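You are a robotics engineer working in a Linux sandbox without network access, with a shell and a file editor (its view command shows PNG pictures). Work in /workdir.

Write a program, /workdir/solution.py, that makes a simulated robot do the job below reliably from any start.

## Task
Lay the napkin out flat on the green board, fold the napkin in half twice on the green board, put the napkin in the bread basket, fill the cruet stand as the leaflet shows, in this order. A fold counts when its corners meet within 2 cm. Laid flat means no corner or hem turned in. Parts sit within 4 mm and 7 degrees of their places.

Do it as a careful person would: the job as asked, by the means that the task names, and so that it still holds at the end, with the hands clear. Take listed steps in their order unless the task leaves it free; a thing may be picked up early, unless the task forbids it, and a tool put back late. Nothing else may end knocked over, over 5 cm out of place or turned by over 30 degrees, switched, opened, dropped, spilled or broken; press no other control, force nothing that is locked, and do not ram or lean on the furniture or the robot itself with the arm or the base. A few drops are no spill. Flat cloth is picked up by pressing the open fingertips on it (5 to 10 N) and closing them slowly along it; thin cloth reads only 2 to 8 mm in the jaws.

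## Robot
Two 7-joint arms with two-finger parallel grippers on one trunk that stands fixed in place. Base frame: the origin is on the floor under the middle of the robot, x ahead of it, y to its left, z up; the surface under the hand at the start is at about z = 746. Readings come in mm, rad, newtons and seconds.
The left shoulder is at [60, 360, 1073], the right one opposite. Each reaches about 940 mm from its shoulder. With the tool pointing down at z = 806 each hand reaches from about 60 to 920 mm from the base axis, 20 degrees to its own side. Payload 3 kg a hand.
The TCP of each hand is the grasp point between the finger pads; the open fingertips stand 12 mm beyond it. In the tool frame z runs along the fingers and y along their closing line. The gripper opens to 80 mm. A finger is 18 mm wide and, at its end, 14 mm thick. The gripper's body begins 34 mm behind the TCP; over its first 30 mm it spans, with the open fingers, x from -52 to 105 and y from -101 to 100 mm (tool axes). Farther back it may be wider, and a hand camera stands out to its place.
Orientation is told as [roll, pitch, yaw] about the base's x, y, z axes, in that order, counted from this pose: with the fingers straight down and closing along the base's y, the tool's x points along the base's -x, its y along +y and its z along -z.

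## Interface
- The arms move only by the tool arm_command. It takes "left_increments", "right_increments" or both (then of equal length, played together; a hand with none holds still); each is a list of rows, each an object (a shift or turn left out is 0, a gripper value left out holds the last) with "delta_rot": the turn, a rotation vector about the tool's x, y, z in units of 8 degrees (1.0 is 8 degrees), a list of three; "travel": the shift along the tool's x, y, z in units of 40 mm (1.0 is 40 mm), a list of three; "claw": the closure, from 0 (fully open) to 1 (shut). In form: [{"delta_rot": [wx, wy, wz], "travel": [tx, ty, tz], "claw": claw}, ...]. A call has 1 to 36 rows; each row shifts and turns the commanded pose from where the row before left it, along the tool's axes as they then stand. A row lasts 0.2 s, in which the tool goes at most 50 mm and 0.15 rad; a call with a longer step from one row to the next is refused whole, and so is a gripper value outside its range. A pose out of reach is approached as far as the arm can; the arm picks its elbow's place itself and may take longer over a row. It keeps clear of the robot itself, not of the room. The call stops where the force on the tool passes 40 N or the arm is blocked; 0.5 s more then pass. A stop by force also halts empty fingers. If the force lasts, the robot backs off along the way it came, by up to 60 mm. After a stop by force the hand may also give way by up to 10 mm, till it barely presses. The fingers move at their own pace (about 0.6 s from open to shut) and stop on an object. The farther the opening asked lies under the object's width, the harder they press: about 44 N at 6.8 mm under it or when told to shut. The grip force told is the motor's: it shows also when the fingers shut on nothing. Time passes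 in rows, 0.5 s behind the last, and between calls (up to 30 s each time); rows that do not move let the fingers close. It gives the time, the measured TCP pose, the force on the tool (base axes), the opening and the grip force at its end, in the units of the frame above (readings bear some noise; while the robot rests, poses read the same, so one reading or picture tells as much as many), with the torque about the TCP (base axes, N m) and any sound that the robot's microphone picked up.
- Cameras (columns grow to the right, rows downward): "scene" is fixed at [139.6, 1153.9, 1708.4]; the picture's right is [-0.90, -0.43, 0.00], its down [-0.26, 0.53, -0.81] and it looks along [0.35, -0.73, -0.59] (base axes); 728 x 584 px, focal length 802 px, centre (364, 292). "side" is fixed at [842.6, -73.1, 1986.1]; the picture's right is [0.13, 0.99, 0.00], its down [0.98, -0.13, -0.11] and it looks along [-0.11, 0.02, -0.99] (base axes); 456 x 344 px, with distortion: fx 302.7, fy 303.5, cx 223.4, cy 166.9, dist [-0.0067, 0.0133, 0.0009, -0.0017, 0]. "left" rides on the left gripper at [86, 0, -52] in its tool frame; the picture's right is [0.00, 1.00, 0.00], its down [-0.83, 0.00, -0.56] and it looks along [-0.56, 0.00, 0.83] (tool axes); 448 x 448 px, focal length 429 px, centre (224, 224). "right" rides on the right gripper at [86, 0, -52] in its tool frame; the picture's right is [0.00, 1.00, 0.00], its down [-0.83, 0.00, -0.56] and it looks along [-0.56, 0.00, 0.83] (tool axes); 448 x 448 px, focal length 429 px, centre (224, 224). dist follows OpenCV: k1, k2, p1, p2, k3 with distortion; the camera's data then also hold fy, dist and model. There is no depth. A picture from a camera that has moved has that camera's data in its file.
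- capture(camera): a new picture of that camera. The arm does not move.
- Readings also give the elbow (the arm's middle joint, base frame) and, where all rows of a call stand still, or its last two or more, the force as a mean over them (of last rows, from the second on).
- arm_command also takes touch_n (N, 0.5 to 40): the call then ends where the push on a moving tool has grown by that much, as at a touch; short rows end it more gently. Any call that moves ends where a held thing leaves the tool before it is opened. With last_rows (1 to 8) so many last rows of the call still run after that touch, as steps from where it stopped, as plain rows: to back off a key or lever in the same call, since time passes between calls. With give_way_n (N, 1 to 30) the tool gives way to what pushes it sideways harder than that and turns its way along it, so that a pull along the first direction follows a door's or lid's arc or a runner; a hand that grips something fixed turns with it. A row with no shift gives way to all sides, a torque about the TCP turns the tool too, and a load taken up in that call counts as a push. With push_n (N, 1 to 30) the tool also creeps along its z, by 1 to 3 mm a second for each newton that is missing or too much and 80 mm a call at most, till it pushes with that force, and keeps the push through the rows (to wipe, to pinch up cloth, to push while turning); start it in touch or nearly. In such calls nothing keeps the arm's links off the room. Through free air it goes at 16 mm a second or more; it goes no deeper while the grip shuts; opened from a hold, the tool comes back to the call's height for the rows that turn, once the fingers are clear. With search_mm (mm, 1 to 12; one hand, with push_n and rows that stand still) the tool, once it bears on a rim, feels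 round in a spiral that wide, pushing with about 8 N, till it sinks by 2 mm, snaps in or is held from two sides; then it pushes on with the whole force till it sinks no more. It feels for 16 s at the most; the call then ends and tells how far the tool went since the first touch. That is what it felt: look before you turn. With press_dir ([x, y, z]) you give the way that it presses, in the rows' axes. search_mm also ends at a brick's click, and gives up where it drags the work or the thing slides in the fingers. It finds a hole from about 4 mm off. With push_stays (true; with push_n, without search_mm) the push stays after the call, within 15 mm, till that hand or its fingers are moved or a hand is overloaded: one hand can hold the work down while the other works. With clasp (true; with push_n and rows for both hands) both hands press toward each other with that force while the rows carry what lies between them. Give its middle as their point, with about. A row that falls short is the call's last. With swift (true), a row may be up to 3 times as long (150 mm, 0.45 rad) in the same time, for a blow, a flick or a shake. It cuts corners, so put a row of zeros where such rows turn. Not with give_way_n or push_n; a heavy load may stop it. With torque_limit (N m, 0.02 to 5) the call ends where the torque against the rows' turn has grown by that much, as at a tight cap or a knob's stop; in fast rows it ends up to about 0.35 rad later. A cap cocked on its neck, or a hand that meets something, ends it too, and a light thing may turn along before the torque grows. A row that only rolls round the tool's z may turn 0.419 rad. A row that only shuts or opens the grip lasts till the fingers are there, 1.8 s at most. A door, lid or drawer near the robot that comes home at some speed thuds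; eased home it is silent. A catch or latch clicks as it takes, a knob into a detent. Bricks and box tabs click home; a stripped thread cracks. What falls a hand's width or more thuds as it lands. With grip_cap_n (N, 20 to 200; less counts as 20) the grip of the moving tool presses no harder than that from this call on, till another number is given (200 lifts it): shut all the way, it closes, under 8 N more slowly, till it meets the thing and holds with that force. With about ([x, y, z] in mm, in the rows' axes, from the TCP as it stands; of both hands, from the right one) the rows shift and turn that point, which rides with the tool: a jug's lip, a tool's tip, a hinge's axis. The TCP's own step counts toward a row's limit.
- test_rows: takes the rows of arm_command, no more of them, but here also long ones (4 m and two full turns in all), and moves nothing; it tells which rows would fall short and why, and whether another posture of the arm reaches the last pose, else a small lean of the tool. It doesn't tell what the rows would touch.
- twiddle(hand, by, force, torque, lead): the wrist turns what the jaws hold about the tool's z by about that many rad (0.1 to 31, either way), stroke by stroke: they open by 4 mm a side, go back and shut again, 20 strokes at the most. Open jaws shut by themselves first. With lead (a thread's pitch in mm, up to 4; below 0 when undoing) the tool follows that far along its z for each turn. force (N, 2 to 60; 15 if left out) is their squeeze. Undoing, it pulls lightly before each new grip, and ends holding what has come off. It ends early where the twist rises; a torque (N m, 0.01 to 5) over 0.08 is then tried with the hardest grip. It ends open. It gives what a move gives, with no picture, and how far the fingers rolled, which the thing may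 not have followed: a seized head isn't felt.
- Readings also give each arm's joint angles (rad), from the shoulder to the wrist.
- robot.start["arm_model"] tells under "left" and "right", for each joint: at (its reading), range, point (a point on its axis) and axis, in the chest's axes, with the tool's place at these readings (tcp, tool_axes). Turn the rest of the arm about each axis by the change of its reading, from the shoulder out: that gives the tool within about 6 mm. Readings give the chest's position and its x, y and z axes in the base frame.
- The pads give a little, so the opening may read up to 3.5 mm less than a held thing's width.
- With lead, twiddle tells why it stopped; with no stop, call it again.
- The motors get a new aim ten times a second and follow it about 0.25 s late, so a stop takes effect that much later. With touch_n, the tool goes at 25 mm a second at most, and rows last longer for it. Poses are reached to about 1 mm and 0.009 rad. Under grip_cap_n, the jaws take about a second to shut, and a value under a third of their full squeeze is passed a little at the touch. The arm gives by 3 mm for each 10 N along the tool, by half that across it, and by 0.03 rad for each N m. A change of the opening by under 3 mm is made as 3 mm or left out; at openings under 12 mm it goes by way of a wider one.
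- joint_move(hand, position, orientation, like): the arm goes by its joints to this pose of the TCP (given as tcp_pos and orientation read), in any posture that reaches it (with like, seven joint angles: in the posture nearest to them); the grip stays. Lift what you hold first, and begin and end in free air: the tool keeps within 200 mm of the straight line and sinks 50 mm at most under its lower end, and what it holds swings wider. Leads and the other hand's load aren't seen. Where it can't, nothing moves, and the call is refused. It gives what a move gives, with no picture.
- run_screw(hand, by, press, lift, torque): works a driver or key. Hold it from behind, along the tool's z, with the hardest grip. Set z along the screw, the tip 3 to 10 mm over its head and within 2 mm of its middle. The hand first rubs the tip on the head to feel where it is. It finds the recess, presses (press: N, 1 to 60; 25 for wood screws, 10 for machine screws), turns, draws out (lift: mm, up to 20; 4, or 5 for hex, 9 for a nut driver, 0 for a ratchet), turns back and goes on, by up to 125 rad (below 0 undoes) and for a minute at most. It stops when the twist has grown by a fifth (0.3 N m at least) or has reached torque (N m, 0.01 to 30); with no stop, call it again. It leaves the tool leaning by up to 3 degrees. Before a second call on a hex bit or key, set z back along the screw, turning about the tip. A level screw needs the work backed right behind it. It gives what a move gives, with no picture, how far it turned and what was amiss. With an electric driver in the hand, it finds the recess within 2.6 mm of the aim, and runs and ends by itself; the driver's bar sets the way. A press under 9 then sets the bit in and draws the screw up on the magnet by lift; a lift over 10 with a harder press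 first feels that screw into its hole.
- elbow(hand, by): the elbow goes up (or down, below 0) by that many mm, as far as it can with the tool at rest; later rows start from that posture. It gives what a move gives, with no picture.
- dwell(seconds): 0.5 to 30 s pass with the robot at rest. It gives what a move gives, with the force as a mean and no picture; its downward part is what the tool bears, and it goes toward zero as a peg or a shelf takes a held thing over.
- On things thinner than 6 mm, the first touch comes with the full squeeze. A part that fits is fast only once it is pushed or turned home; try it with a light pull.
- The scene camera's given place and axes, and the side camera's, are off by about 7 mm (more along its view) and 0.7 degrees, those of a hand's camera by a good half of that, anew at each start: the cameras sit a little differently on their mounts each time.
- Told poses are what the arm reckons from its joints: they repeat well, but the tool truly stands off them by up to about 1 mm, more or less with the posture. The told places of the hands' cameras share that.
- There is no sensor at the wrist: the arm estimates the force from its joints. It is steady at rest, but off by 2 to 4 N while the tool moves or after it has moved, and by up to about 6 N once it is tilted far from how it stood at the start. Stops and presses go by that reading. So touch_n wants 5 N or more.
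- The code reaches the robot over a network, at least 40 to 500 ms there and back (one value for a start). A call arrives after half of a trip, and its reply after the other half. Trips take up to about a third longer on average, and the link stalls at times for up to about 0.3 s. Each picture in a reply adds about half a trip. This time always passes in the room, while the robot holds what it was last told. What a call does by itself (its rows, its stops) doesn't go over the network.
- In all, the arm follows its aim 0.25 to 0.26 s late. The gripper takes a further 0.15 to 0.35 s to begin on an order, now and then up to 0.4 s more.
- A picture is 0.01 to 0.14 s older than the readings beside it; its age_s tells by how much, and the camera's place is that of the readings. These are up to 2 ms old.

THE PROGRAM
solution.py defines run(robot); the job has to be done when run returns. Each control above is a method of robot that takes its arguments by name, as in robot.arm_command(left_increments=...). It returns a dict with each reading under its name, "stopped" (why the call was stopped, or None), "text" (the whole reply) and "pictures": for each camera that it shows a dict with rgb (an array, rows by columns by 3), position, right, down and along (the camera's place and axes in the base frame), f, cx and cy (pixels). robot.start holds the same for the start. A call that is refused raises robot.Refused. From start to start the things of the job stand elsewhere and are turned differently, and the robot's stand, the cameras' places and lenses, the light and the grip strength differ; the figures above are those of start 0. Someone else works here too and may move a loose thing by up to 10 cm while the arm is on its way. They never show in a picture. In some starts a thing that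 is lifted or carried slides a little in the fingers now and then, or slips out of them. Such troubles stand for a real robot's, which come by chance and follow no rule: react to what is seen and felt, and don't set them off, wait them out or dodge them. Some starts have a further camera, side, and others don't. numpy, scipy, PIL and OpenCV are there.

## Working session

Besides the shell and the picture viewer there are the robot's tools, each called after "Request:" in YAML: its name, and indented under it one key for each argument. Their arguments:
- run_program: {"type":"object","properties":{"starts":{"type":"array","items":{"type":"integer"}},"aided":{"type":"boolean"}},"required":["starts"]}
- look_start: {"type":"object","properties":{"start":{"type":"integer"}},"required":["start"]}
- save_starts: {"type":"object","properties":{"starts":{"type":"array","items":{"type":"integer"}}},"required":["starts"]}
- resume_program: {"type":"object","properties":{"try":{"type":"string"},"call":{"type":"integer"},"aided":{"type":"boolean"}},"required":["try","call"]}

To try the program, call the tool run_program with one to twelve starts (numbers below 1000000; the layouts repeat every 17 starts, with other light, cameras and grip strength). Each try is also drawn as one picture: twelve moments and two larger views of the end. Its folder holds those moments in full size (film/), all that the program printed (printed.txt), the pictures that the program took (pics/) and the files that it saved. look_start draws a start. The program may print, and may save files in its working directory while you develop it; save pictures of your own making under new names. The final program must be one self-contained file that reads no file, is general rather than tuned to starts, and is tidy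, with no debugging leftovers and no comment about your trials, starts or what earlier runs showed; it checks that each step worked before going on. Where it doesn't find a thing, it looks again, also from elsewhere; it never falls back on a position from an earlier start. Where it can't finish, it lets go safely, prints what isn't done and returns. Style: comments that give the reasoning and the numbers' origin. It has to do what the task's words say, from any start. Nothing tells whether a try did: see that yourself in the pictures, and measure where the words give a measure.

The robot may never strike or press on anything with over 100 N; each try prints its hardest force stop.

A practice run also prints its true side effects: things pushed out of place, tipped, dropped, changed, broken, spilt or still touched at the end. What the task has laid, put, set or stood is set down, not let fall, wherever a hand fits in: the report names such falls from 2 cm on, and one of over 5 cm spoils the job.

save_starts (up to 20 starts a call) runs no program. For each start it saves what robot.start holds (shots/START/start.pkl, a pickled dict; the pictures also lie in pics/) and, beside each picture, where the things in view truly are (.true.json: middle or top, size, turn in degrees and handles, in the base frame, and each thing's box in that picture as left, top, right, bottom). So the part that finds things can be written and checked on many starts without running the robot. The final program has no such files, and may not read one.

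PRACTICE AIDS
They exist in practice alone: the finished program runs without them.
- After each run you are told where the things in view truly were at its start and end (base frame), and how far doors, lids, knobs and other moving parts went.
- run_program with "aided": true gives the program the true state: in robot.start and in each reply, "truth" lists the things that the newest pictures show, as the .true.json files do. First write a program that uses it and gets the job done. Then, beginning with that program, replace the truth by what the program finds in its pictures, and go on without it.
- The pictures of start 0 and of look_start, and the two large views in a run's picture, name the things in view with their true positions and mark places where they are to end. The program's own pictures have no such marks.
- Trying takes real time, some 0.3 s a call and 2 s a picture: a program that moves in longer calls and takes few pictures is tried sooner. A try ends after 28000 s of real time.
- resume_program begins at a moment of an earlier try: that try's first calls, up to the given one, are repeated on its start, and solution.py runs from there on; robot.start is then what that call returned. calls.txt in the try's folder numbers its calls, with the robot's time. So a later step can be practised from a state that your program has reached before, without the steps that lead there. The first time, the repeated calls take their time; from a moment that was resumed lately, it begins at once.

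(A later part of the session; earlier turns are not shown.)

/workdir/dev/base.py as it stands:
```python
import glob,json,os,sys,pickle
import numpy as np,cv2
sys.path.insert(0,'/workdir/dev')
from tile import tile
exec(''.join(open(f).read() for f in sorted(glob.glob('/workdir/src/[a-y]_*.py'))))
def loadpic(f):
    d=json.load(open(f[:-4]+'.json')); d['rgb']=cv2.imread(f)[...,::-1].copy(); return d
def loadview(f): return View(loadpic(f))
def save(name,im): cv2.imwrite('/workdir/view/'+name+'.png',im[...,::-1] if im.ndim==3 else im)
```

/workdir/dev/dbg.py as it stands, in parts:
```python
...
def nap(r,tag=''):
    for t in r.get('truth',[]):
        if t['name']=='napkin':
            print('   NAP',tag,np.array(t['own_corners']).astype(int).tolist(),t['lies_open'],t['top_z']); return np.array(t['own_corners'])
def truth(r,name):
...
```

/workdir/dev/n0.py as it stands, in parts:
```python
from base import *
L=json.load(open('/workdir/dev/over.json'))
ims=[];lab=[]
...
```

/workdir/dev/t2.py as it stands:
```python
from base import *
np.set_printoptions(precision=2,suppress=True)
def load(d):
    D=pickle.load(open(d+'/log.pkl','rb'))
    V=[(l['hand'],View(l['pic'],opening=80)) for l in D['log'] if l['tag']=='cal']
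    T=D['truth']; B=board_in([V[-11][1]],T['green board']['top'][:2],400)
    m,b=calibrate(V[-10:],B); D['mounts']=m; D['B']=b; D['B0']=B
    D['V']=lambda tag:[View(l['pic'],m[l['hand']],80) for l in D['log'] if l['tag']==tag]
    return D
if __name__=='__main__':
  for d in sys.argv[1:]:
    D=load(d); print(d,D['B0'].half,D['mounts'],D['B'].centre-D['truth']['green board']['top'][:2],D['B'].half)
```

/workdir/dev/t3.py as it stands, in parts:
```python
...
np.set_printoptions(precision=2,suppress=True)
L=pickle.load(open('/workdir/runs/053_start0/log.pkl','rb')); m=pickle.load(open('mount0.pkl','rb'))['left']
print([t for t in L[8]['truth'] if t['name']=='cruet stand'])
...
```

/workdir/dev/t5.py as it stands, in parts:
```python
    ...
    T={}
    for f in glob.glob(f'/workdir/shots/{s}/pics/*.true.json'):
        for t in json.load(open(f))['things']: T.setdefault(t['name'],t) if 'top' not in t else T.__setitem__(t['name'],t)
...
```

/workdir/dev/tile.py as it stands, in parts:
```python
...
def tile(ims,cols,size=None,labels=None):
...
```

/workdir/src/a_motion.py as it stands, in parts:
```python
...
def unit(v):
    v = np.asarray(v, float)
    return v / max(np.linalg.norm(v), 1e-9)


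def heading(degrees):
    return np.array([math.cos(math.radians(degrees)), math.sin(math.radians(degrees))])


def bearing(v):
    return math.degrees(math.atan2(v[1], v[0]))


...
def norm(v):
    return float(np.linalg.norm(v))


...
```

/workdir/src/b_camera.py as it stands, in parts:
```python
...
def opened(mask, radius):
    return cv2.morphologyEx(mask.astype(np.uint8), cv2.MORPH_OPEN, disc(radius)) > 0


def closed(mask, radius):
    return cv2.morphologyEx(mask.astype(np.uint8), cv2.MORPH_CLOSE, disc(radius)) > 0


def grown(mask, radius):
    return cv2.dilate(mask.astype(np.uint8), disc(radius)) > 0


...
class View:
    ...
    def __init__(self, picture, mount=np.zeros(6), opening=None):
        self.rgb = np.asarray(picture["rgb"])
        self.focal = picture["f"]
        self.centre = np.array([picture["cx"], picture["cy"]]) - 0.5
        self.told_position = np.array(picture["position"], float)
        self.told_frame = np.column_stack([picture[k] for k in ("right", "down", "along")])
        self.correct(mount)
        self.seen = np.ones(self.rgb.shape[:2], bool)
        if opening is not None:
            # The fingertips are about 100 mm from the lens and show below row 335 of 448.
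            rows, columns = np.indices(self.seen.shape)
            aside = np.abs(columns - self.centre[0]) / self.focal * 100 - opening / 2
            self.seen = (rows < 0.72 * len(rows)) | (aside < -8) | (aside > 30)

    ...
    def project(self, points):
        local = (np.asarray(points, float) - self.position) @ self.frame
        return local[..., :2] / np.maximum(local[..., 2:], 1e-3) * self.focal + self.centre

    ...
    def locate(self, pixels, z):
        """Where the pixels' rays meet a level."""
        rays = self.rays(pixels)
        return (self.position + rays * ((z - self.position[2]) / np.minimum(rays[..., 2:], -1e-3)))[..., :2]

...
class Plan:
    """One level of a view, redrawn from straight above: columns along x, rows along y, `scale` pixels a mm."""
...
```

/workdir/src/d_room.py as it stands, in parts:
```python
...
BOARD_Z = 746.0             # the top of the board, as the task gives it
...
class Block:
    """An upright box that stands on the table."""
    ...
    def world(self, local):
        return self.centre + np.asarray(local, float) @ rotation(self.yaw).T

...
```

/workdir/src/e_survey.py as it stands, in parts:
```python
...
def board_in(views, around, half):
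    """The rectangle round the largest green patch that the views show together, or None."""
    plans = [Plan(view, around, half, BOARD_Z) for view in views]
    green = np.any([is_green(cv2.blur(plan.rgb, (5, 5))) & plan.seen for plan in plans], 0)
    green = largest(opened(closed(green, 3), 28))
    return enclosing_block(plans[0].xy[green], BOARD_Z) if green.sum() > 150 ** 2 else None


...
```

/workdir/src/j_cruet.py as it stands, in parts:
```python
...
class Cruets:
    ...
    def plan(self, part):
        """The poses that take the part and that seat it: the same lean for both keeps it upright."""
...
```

View /workdir/view/a.png

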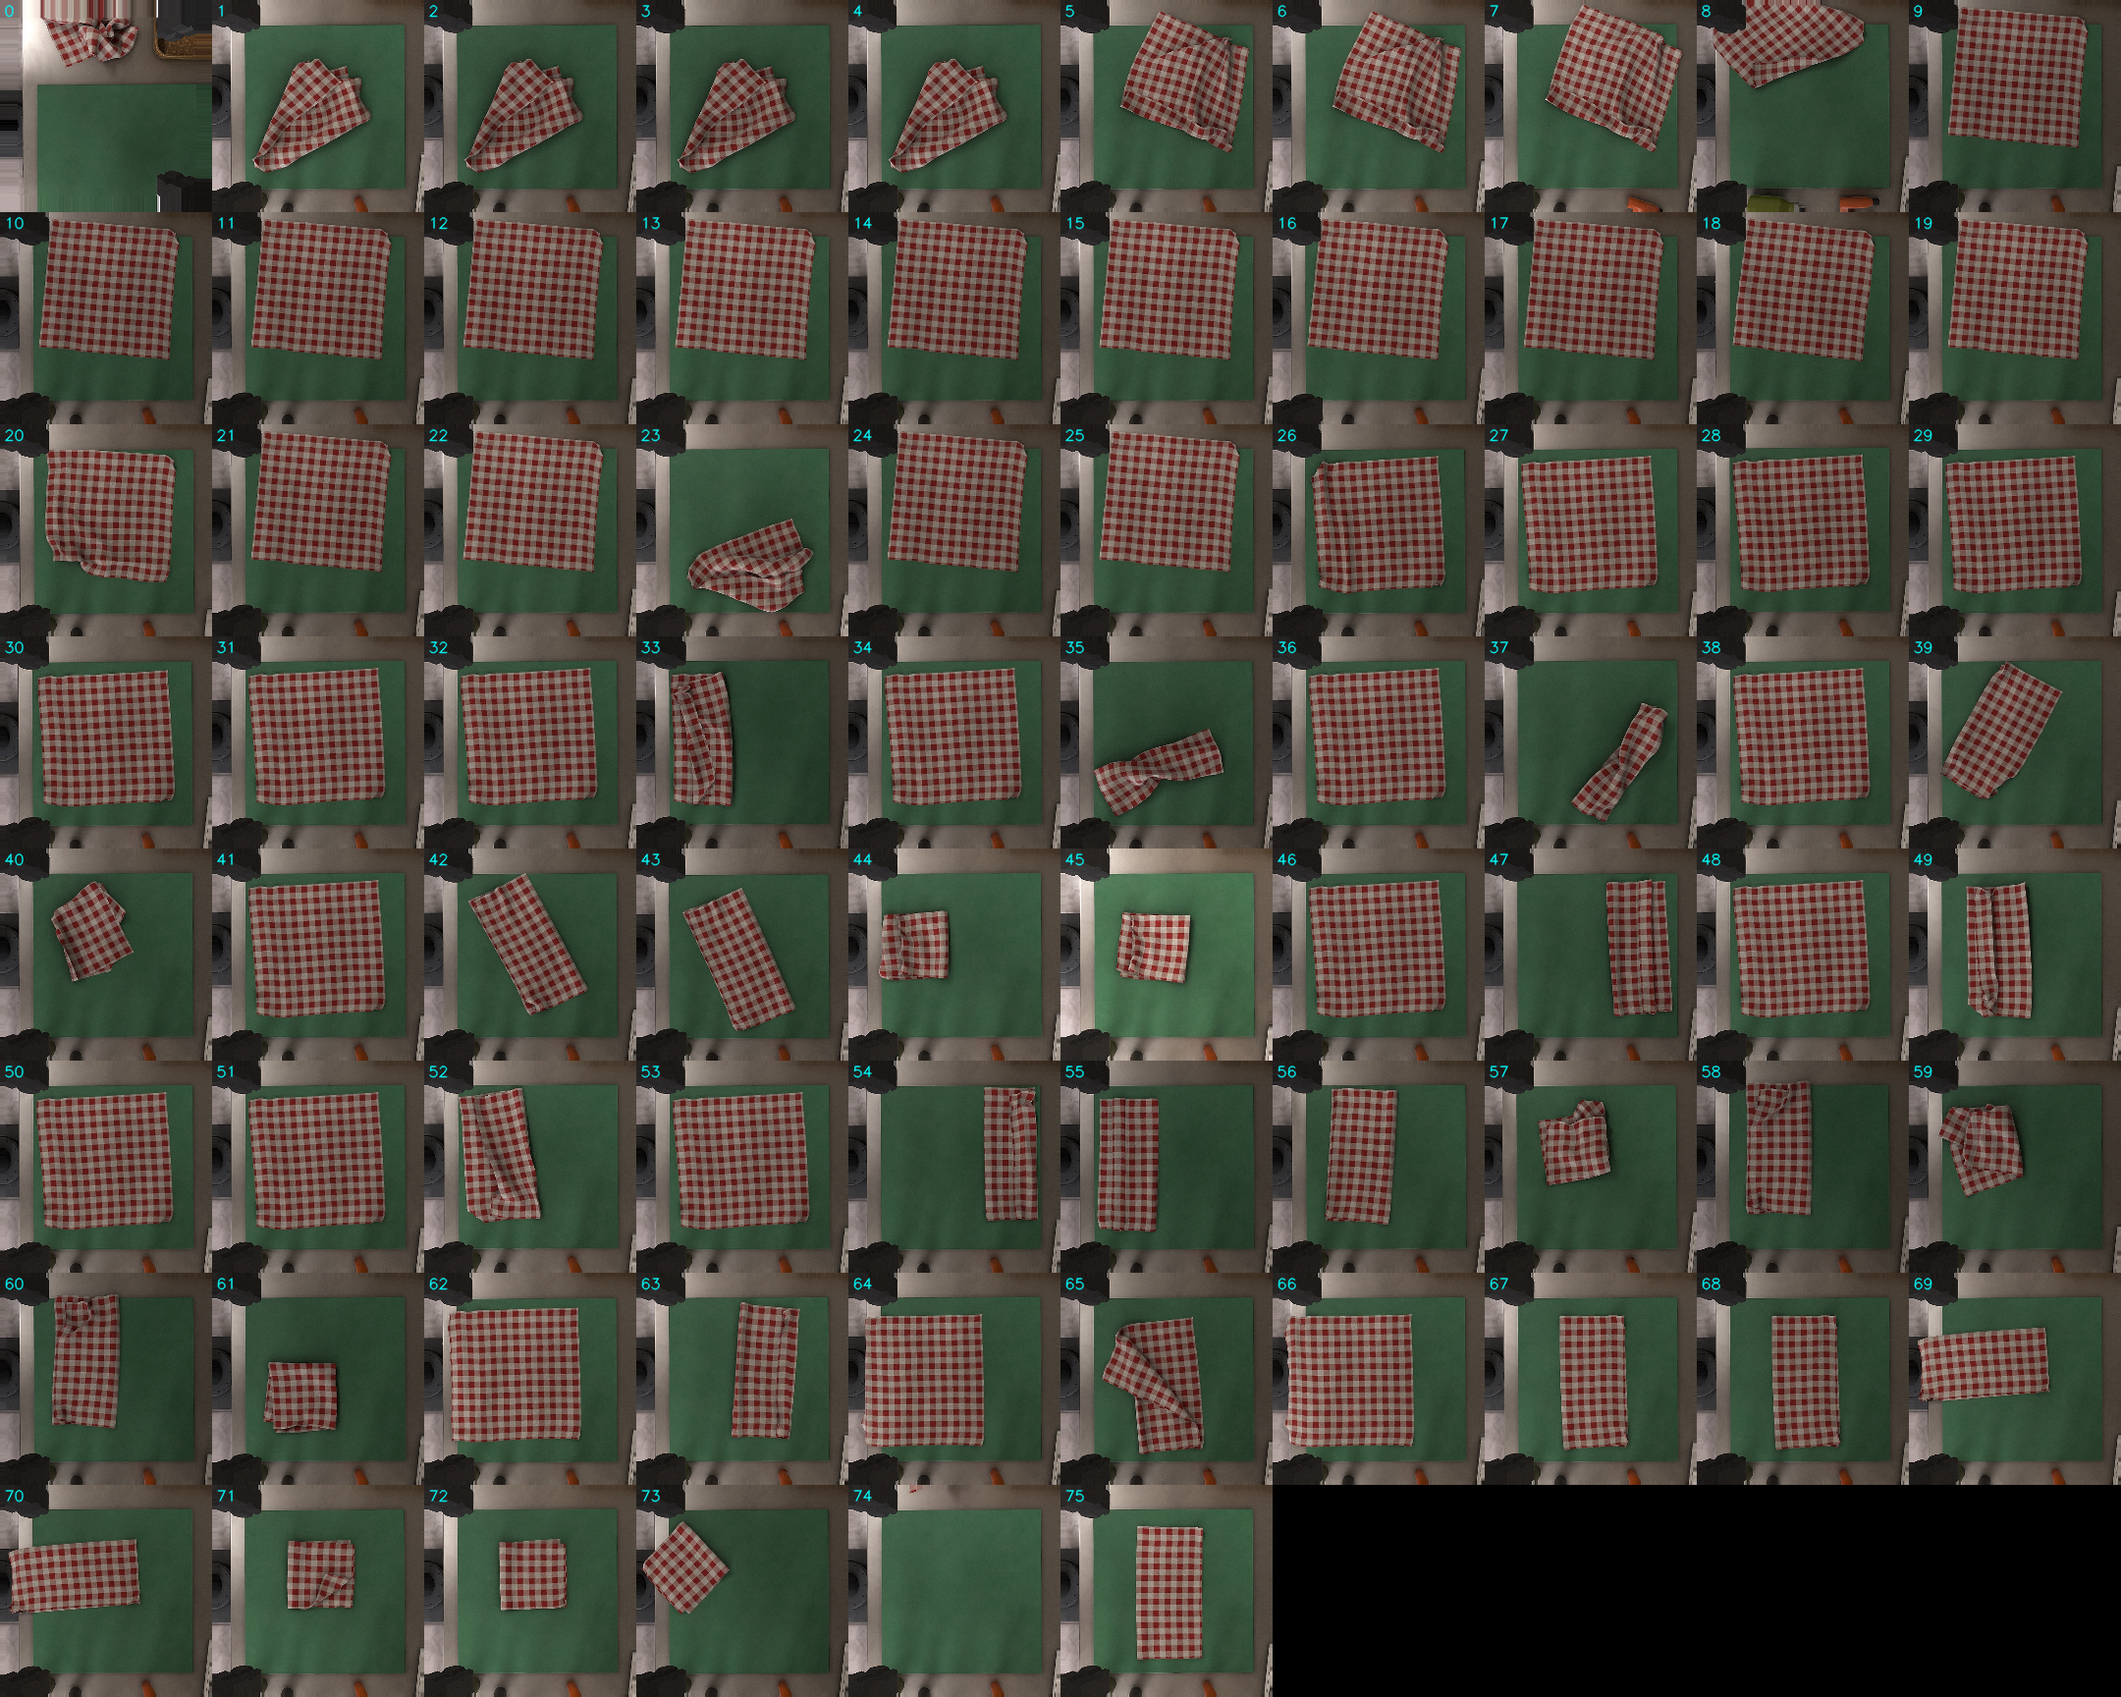

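```bash
cd /workdir && cat > src/f_napkin.py <<'E'


# ----------------------------------------------------------------------------- seeing the napkin

SIDE = 334.0            # the napkin is a square of 22 checks ...
CHECK = 14.7
HEM_STRIPE = 5.0        # ... and a narrow stripe along each hem: red on one hem, white on the opposite one


def pinkness(rgb):
    """Free of shading and nearly of colour cast: -0.6 on the board, 0 on the table, 0.2 on pink and 0.9 on red checks."""
    return np.log(np.maximum(rgb, 0) + 12) @ np.array([1, -2, 1], np.float32)


class Corner:
    """A tip of the cloth's outline with the two hems that leave it.

    `score` tells how much it looks like one of the napkin's own corners, `red` which of the hems end in red."""

    def __init__(self, tip, hems, score=0.0, red=None):
        self.tip, self.hems, self.score, self.red = tip, hems, score, red
        self.inward = unit(hems[0] + hems[1])


class Napkin:
    """The cloth as one picture from above shows it."""

    def __init__(self, view, board):
        self.plan = plan = Plan(view, view.locate(view.centre, BOARD_Z), 360, BOARD_Z + 1)
        self.pink = cv2.GaussianBlur(pinkness(plan.rgb), (0, 0), 0.8)
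        local = board.local(plan.xy)
        on_board = np.all(np.abs(local) < board.half - 4, -1)
        # Left of the board stand red bottles. White checks are closed over where they look like the table.
        allowed = plan.seen & (local[..., 1] < board.half[1] + 5)
        coloured = opened((self.pink > 0.14) & allowed, 1)
        plain = on_board & (self.pink > -0.25) & allowed
        cloth = opened(np.where(on_board, closed(plain, 2), closed(coloured | plain, 11)), 3)
        labels, count = ndimage.label(cloth)
        reds = np.bincount(labels[cloth & (self.pink > 0.5)], minlength=count + 1)
        self.mask = ndimage.binary_fill_holes(labels == np.argmax(reds)) & (reds.max() > 300)
        self.area = float(self.mask.sum())
        self.cut_off = bool((grown(self.mask, 4) & ~plan.seen).any())
        if self.area:
            contour = max(cv2.findContours(self.mask.astype(np.uint8), cv2.RETR_EXTERNAL, cv2.CHAIN_APPROX_NONE)[0], key=len)
            self.outline = contour[:, 0] + plan.origin
            self.centre = plan.xy[self.mask].mean(0)

    def tips(self):
        """The places where the outline turns sharply outward."""
        line = self.outline
        arms = [np.roll(line, k, 0) - line for k in (24, -24)]
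        turn = np.degrees(np.arctan2(arms[0][:, 0] * arms[1][:, 1] - arms[0][:, 1] * arms[1][:, 0], (arms[0] * arms[1]).sum(1))) % 360
        turn = ndimage.gaussian_filter1d(turn, 2, mode="wrap")
        sharp = (turn == ndimage.minimum_filter1d(turn, 31, mode="wrap")) & (turn < 150)
        return [Corner(line[i], (unit(arms[0][i]), unit(arms[1][i]))) for i in np.nonzero(sharp)[0]]

    def fit_corner(self, near):
        """Lay the checks of a corner, and the bare ground beside it, over a tip in all likely ways."""
        ticks = np.arange(-9.0, 48, 2.4)
        along = np.stack(np.meshgrid(ticks, ticks), -1).reshape(-1, 2)
        along = along[along.sum(1) < 72]
        inside = (along > 0).all(1)
        kinds = list(itertools.product((True, False), repeat=2))
        # Each hem's stripes run beside it, so they change along the other hem.
        odd = np.floor((along[:, ::-1] - HEM_STRIPE) / CHECK) % 2 == 1
        patterns = np.array([np.choose((odd == kind).sum(1), (0.05, 0.25, 1.0)) * inside for kind in kinds])
        patterns -= patterns.mean(1, keepdims=True)
        patterns /= np.linalg.norm(patterns, axis=1, keepdims=True)
        red, sides = np.clip(self.pink, 0, 0.9), np.where(inside, 0.5 / inside.sum(), -0.5 / (~inside).sum())
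        tip, angles = near.tip, bearing(near.inward) + np.array([-45, 45])
        for shift, turn in ((3.0, 9.0), (1.5, 4.0), (0.7, 2.0)):
            tips = tip + shift * np.array(list(itertools.product(range(-4, 5), repeat=2)))
            pairs = angles + turn * np.array(list(itertools.product(range(-2, 3), repeat=2)))
            hems = np.array([[heading(a), heading(b)] for a, b in pairs])
            pixels = np.clip((tips[:, None, None] + along @ hems - self.plan.origin).round().astype(int), 0, len(red) - 1)
            values = red[pixels[..., 1], pixels[..., 0]]
            values -= values.mean(-1, keepdims=True)
            match = values @ patterns.T / (np.linalg.norm(values, axis=-1, keepdims=True) + 0.1)
            outline = 2 * self.mask[pixels[..., 1], pixels[..., 0]] @ sides
            square = 1 - ((pairs[:, 1] - pairs[:, 0] - 90) / 60) ** 2
            scores = match * (np.maximum(outline, 0) * square)[..., None]
            i, j, k = np.unravel_index(np.argmax(scores), scores.shape)
            tip, angles = tips[i], pairs[j]
        self.last = (match[i, j], outline[i, j], square[j])
        return Corner(tip, tuple(hems[j]), scores[i, j, k], kinds[k])

    def corners(self):
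        found = []
        for corner in sorted(map(self.fit_corner, self.tips()), key=lambda c: -c.score):
            if all(norm(corner.tip - other.tip) > 15 for other in found):
                found.append(corner)
        return found
E
cat > dev/n1.py <<'E'
from t2 import *
import time
def draw(N,C,K=None,scale=1.,half=230):
    im=np.clip(N.plan.rgb*1.15,0,255).astype(np.uint8).copy(); o=N.plan.origin; I=lambda p:tuple(np.round(p-o).astype(int).tolist())
    if not N.area: return im[130:590,130:590]
    cv2.polylines(im,[(N.outline-o).round().astype(np.int32)],True,(0,255,255),1)
    for c in C:
        col=(255,255,0) if c.score>.6 else (90,140,255)
        if c.score>.4:
            for h,r in zip(c.hems,c.red): cv2.line(im,I(c.tip),I(c.tip+h*35),(255,0,255) if r else (255,255,255),2)
        cv2.putText(im,'%d'%(c.score*100),I(c.tip-c.inward*22+(-10,5)),0,.55,col,2)
    for k in (K if K is not None else []): cv2.circle(im,I(k),4,(0,0,255),2)
    m=np.clip(((N.outline.min(0)+N.outline.max(0))/2-o).astype(int),half,720-half)
    return im[m[1]-half:m[1]+half,m[0]-half:m[0]+half]
def trueK(f,v):
    try: T=json.load(open(f[:-4]+'.true.json'))['things']; return v.locate(v.project(np.array([t for t in T if t['name']=='napkin'][0]['own_corners'])),747)
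    except Exception: return None
if __name__=='__main__':
  ims=[]
  for d in ['058_start25','059_start19','059_start21','059_start30','059_start33']:
    D=load('/workdir/runs/'+d); v=D['V']('heap')[0]; B=D['B']; t=time.time(); N=Napkin(v,B); C=N.corners(); print(time.time()-t,N.area,N.cut_off); ims.append(draw(N,C))
  L=json.load(open('/workdir/dev/over.json'))
  for i in (1,5,9,23,27,65,67):
    v=loadview(L[i]); B=board_in([v],(645,40),400); B=Block(B.centre if i not in (9,) else B.centre,B.yaw,(205,210),746) if 0 else Block((645,40),0,(203,208),746)
    N=Napkin(v,B); C=N.corners(); print(N.area/SIDE**2,N.cut_off); ims.append(draw(N,C))
  save('a',tile(ims,4))
E
python3 dev/n1.py
```

```text
0.7110476493835449 32897.0 True
0.679915189743042 40971.0 False
0.9335122108459473 31439.0 False
0.9234802722930908 37908.0 False
1.0397677421569824 28560.0 False
0.42864570260676255 False
0.6672164652730467 False
0.9634174764243967 False
0.42090967765068665 False
0.9789612391982502 False
0.5722507081645093 False
0.5013356520491951 False
```

View /workdir/view/a.png

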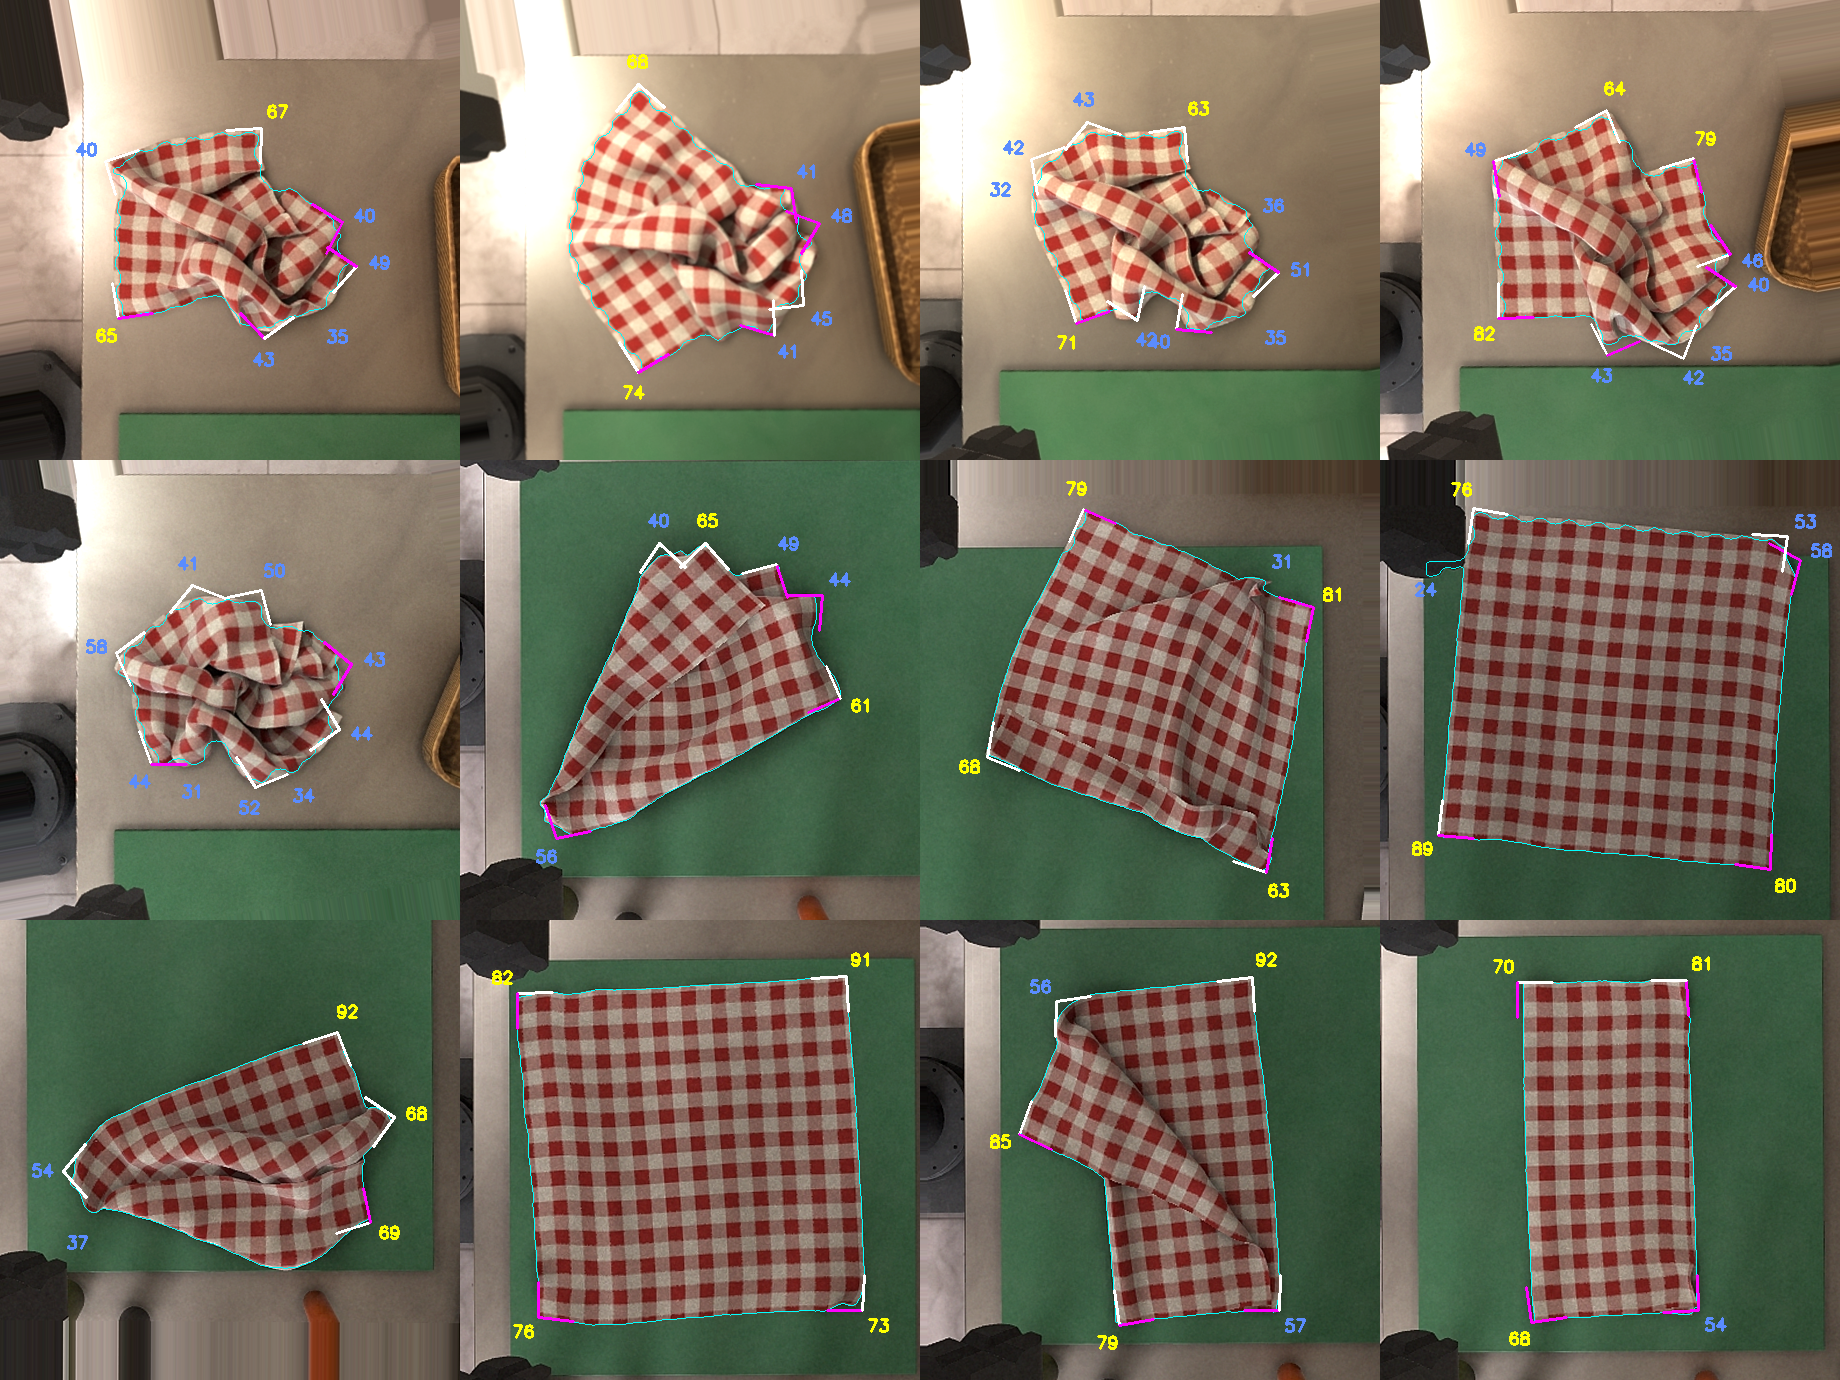

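```bash
cd /workdir && sed -i 's/(aside < -8) | (aside > 30)/(aside < -12) | (aside > 30)/' src/b_camera.py && cat > dev/n2.py <<'E'
from t2 import *
ims=[]
for d in ['058_start25','059_start19','059_start21','059_start30','059_start33']:
    D=load('/workdir/runs/'+d); B=D['B']; print(D['truth']['bread basket'])
    v=D['V']('basket')[0]; P=Plan(v,B.world((230,-360)),260,778,.75); L=np.log(np.maximum(cv2.blur(P.rgb,(3,3)),0)+12)
    ims.append(np.clip(P.rgb,0,255).astype(np.uint8))
    s=L[...,0]-L[...,2]; ims.append(cv2.applyColorMap(np.clip(s*200,0,255).astype(np.uint8),cv2.COLORMAP_JET)[...,::-1])
save('a',tile(ims,4))
E
python3 dev/n2.py
```

```text
{'name': 'bread basket', 'top': [930.0, -409.0, 745.0], 'size': [227.0, 227.0], 'yaw': -93.0}
{'name': 'bread basket', 'top': [864.0, -440.0, 745.0], 'size': [227.0, 227.0], 'yaw': -100.0}
{'name': 'bread basket', 'top': [844.0, -408.0, 745.0], 'size': [227.0, 227.0], 'yaw': -91.0}
{'name': 'bread basket', 'top': [823.0, -304.0, 745.0], 'size': [227.0, 227.0], 'yaw': -77.0}
{'name': 'bread basket', 'top': [896.0, -248.0, 745.0], 'size': [227.0, 227.0], 'yaw': -67.0}
```

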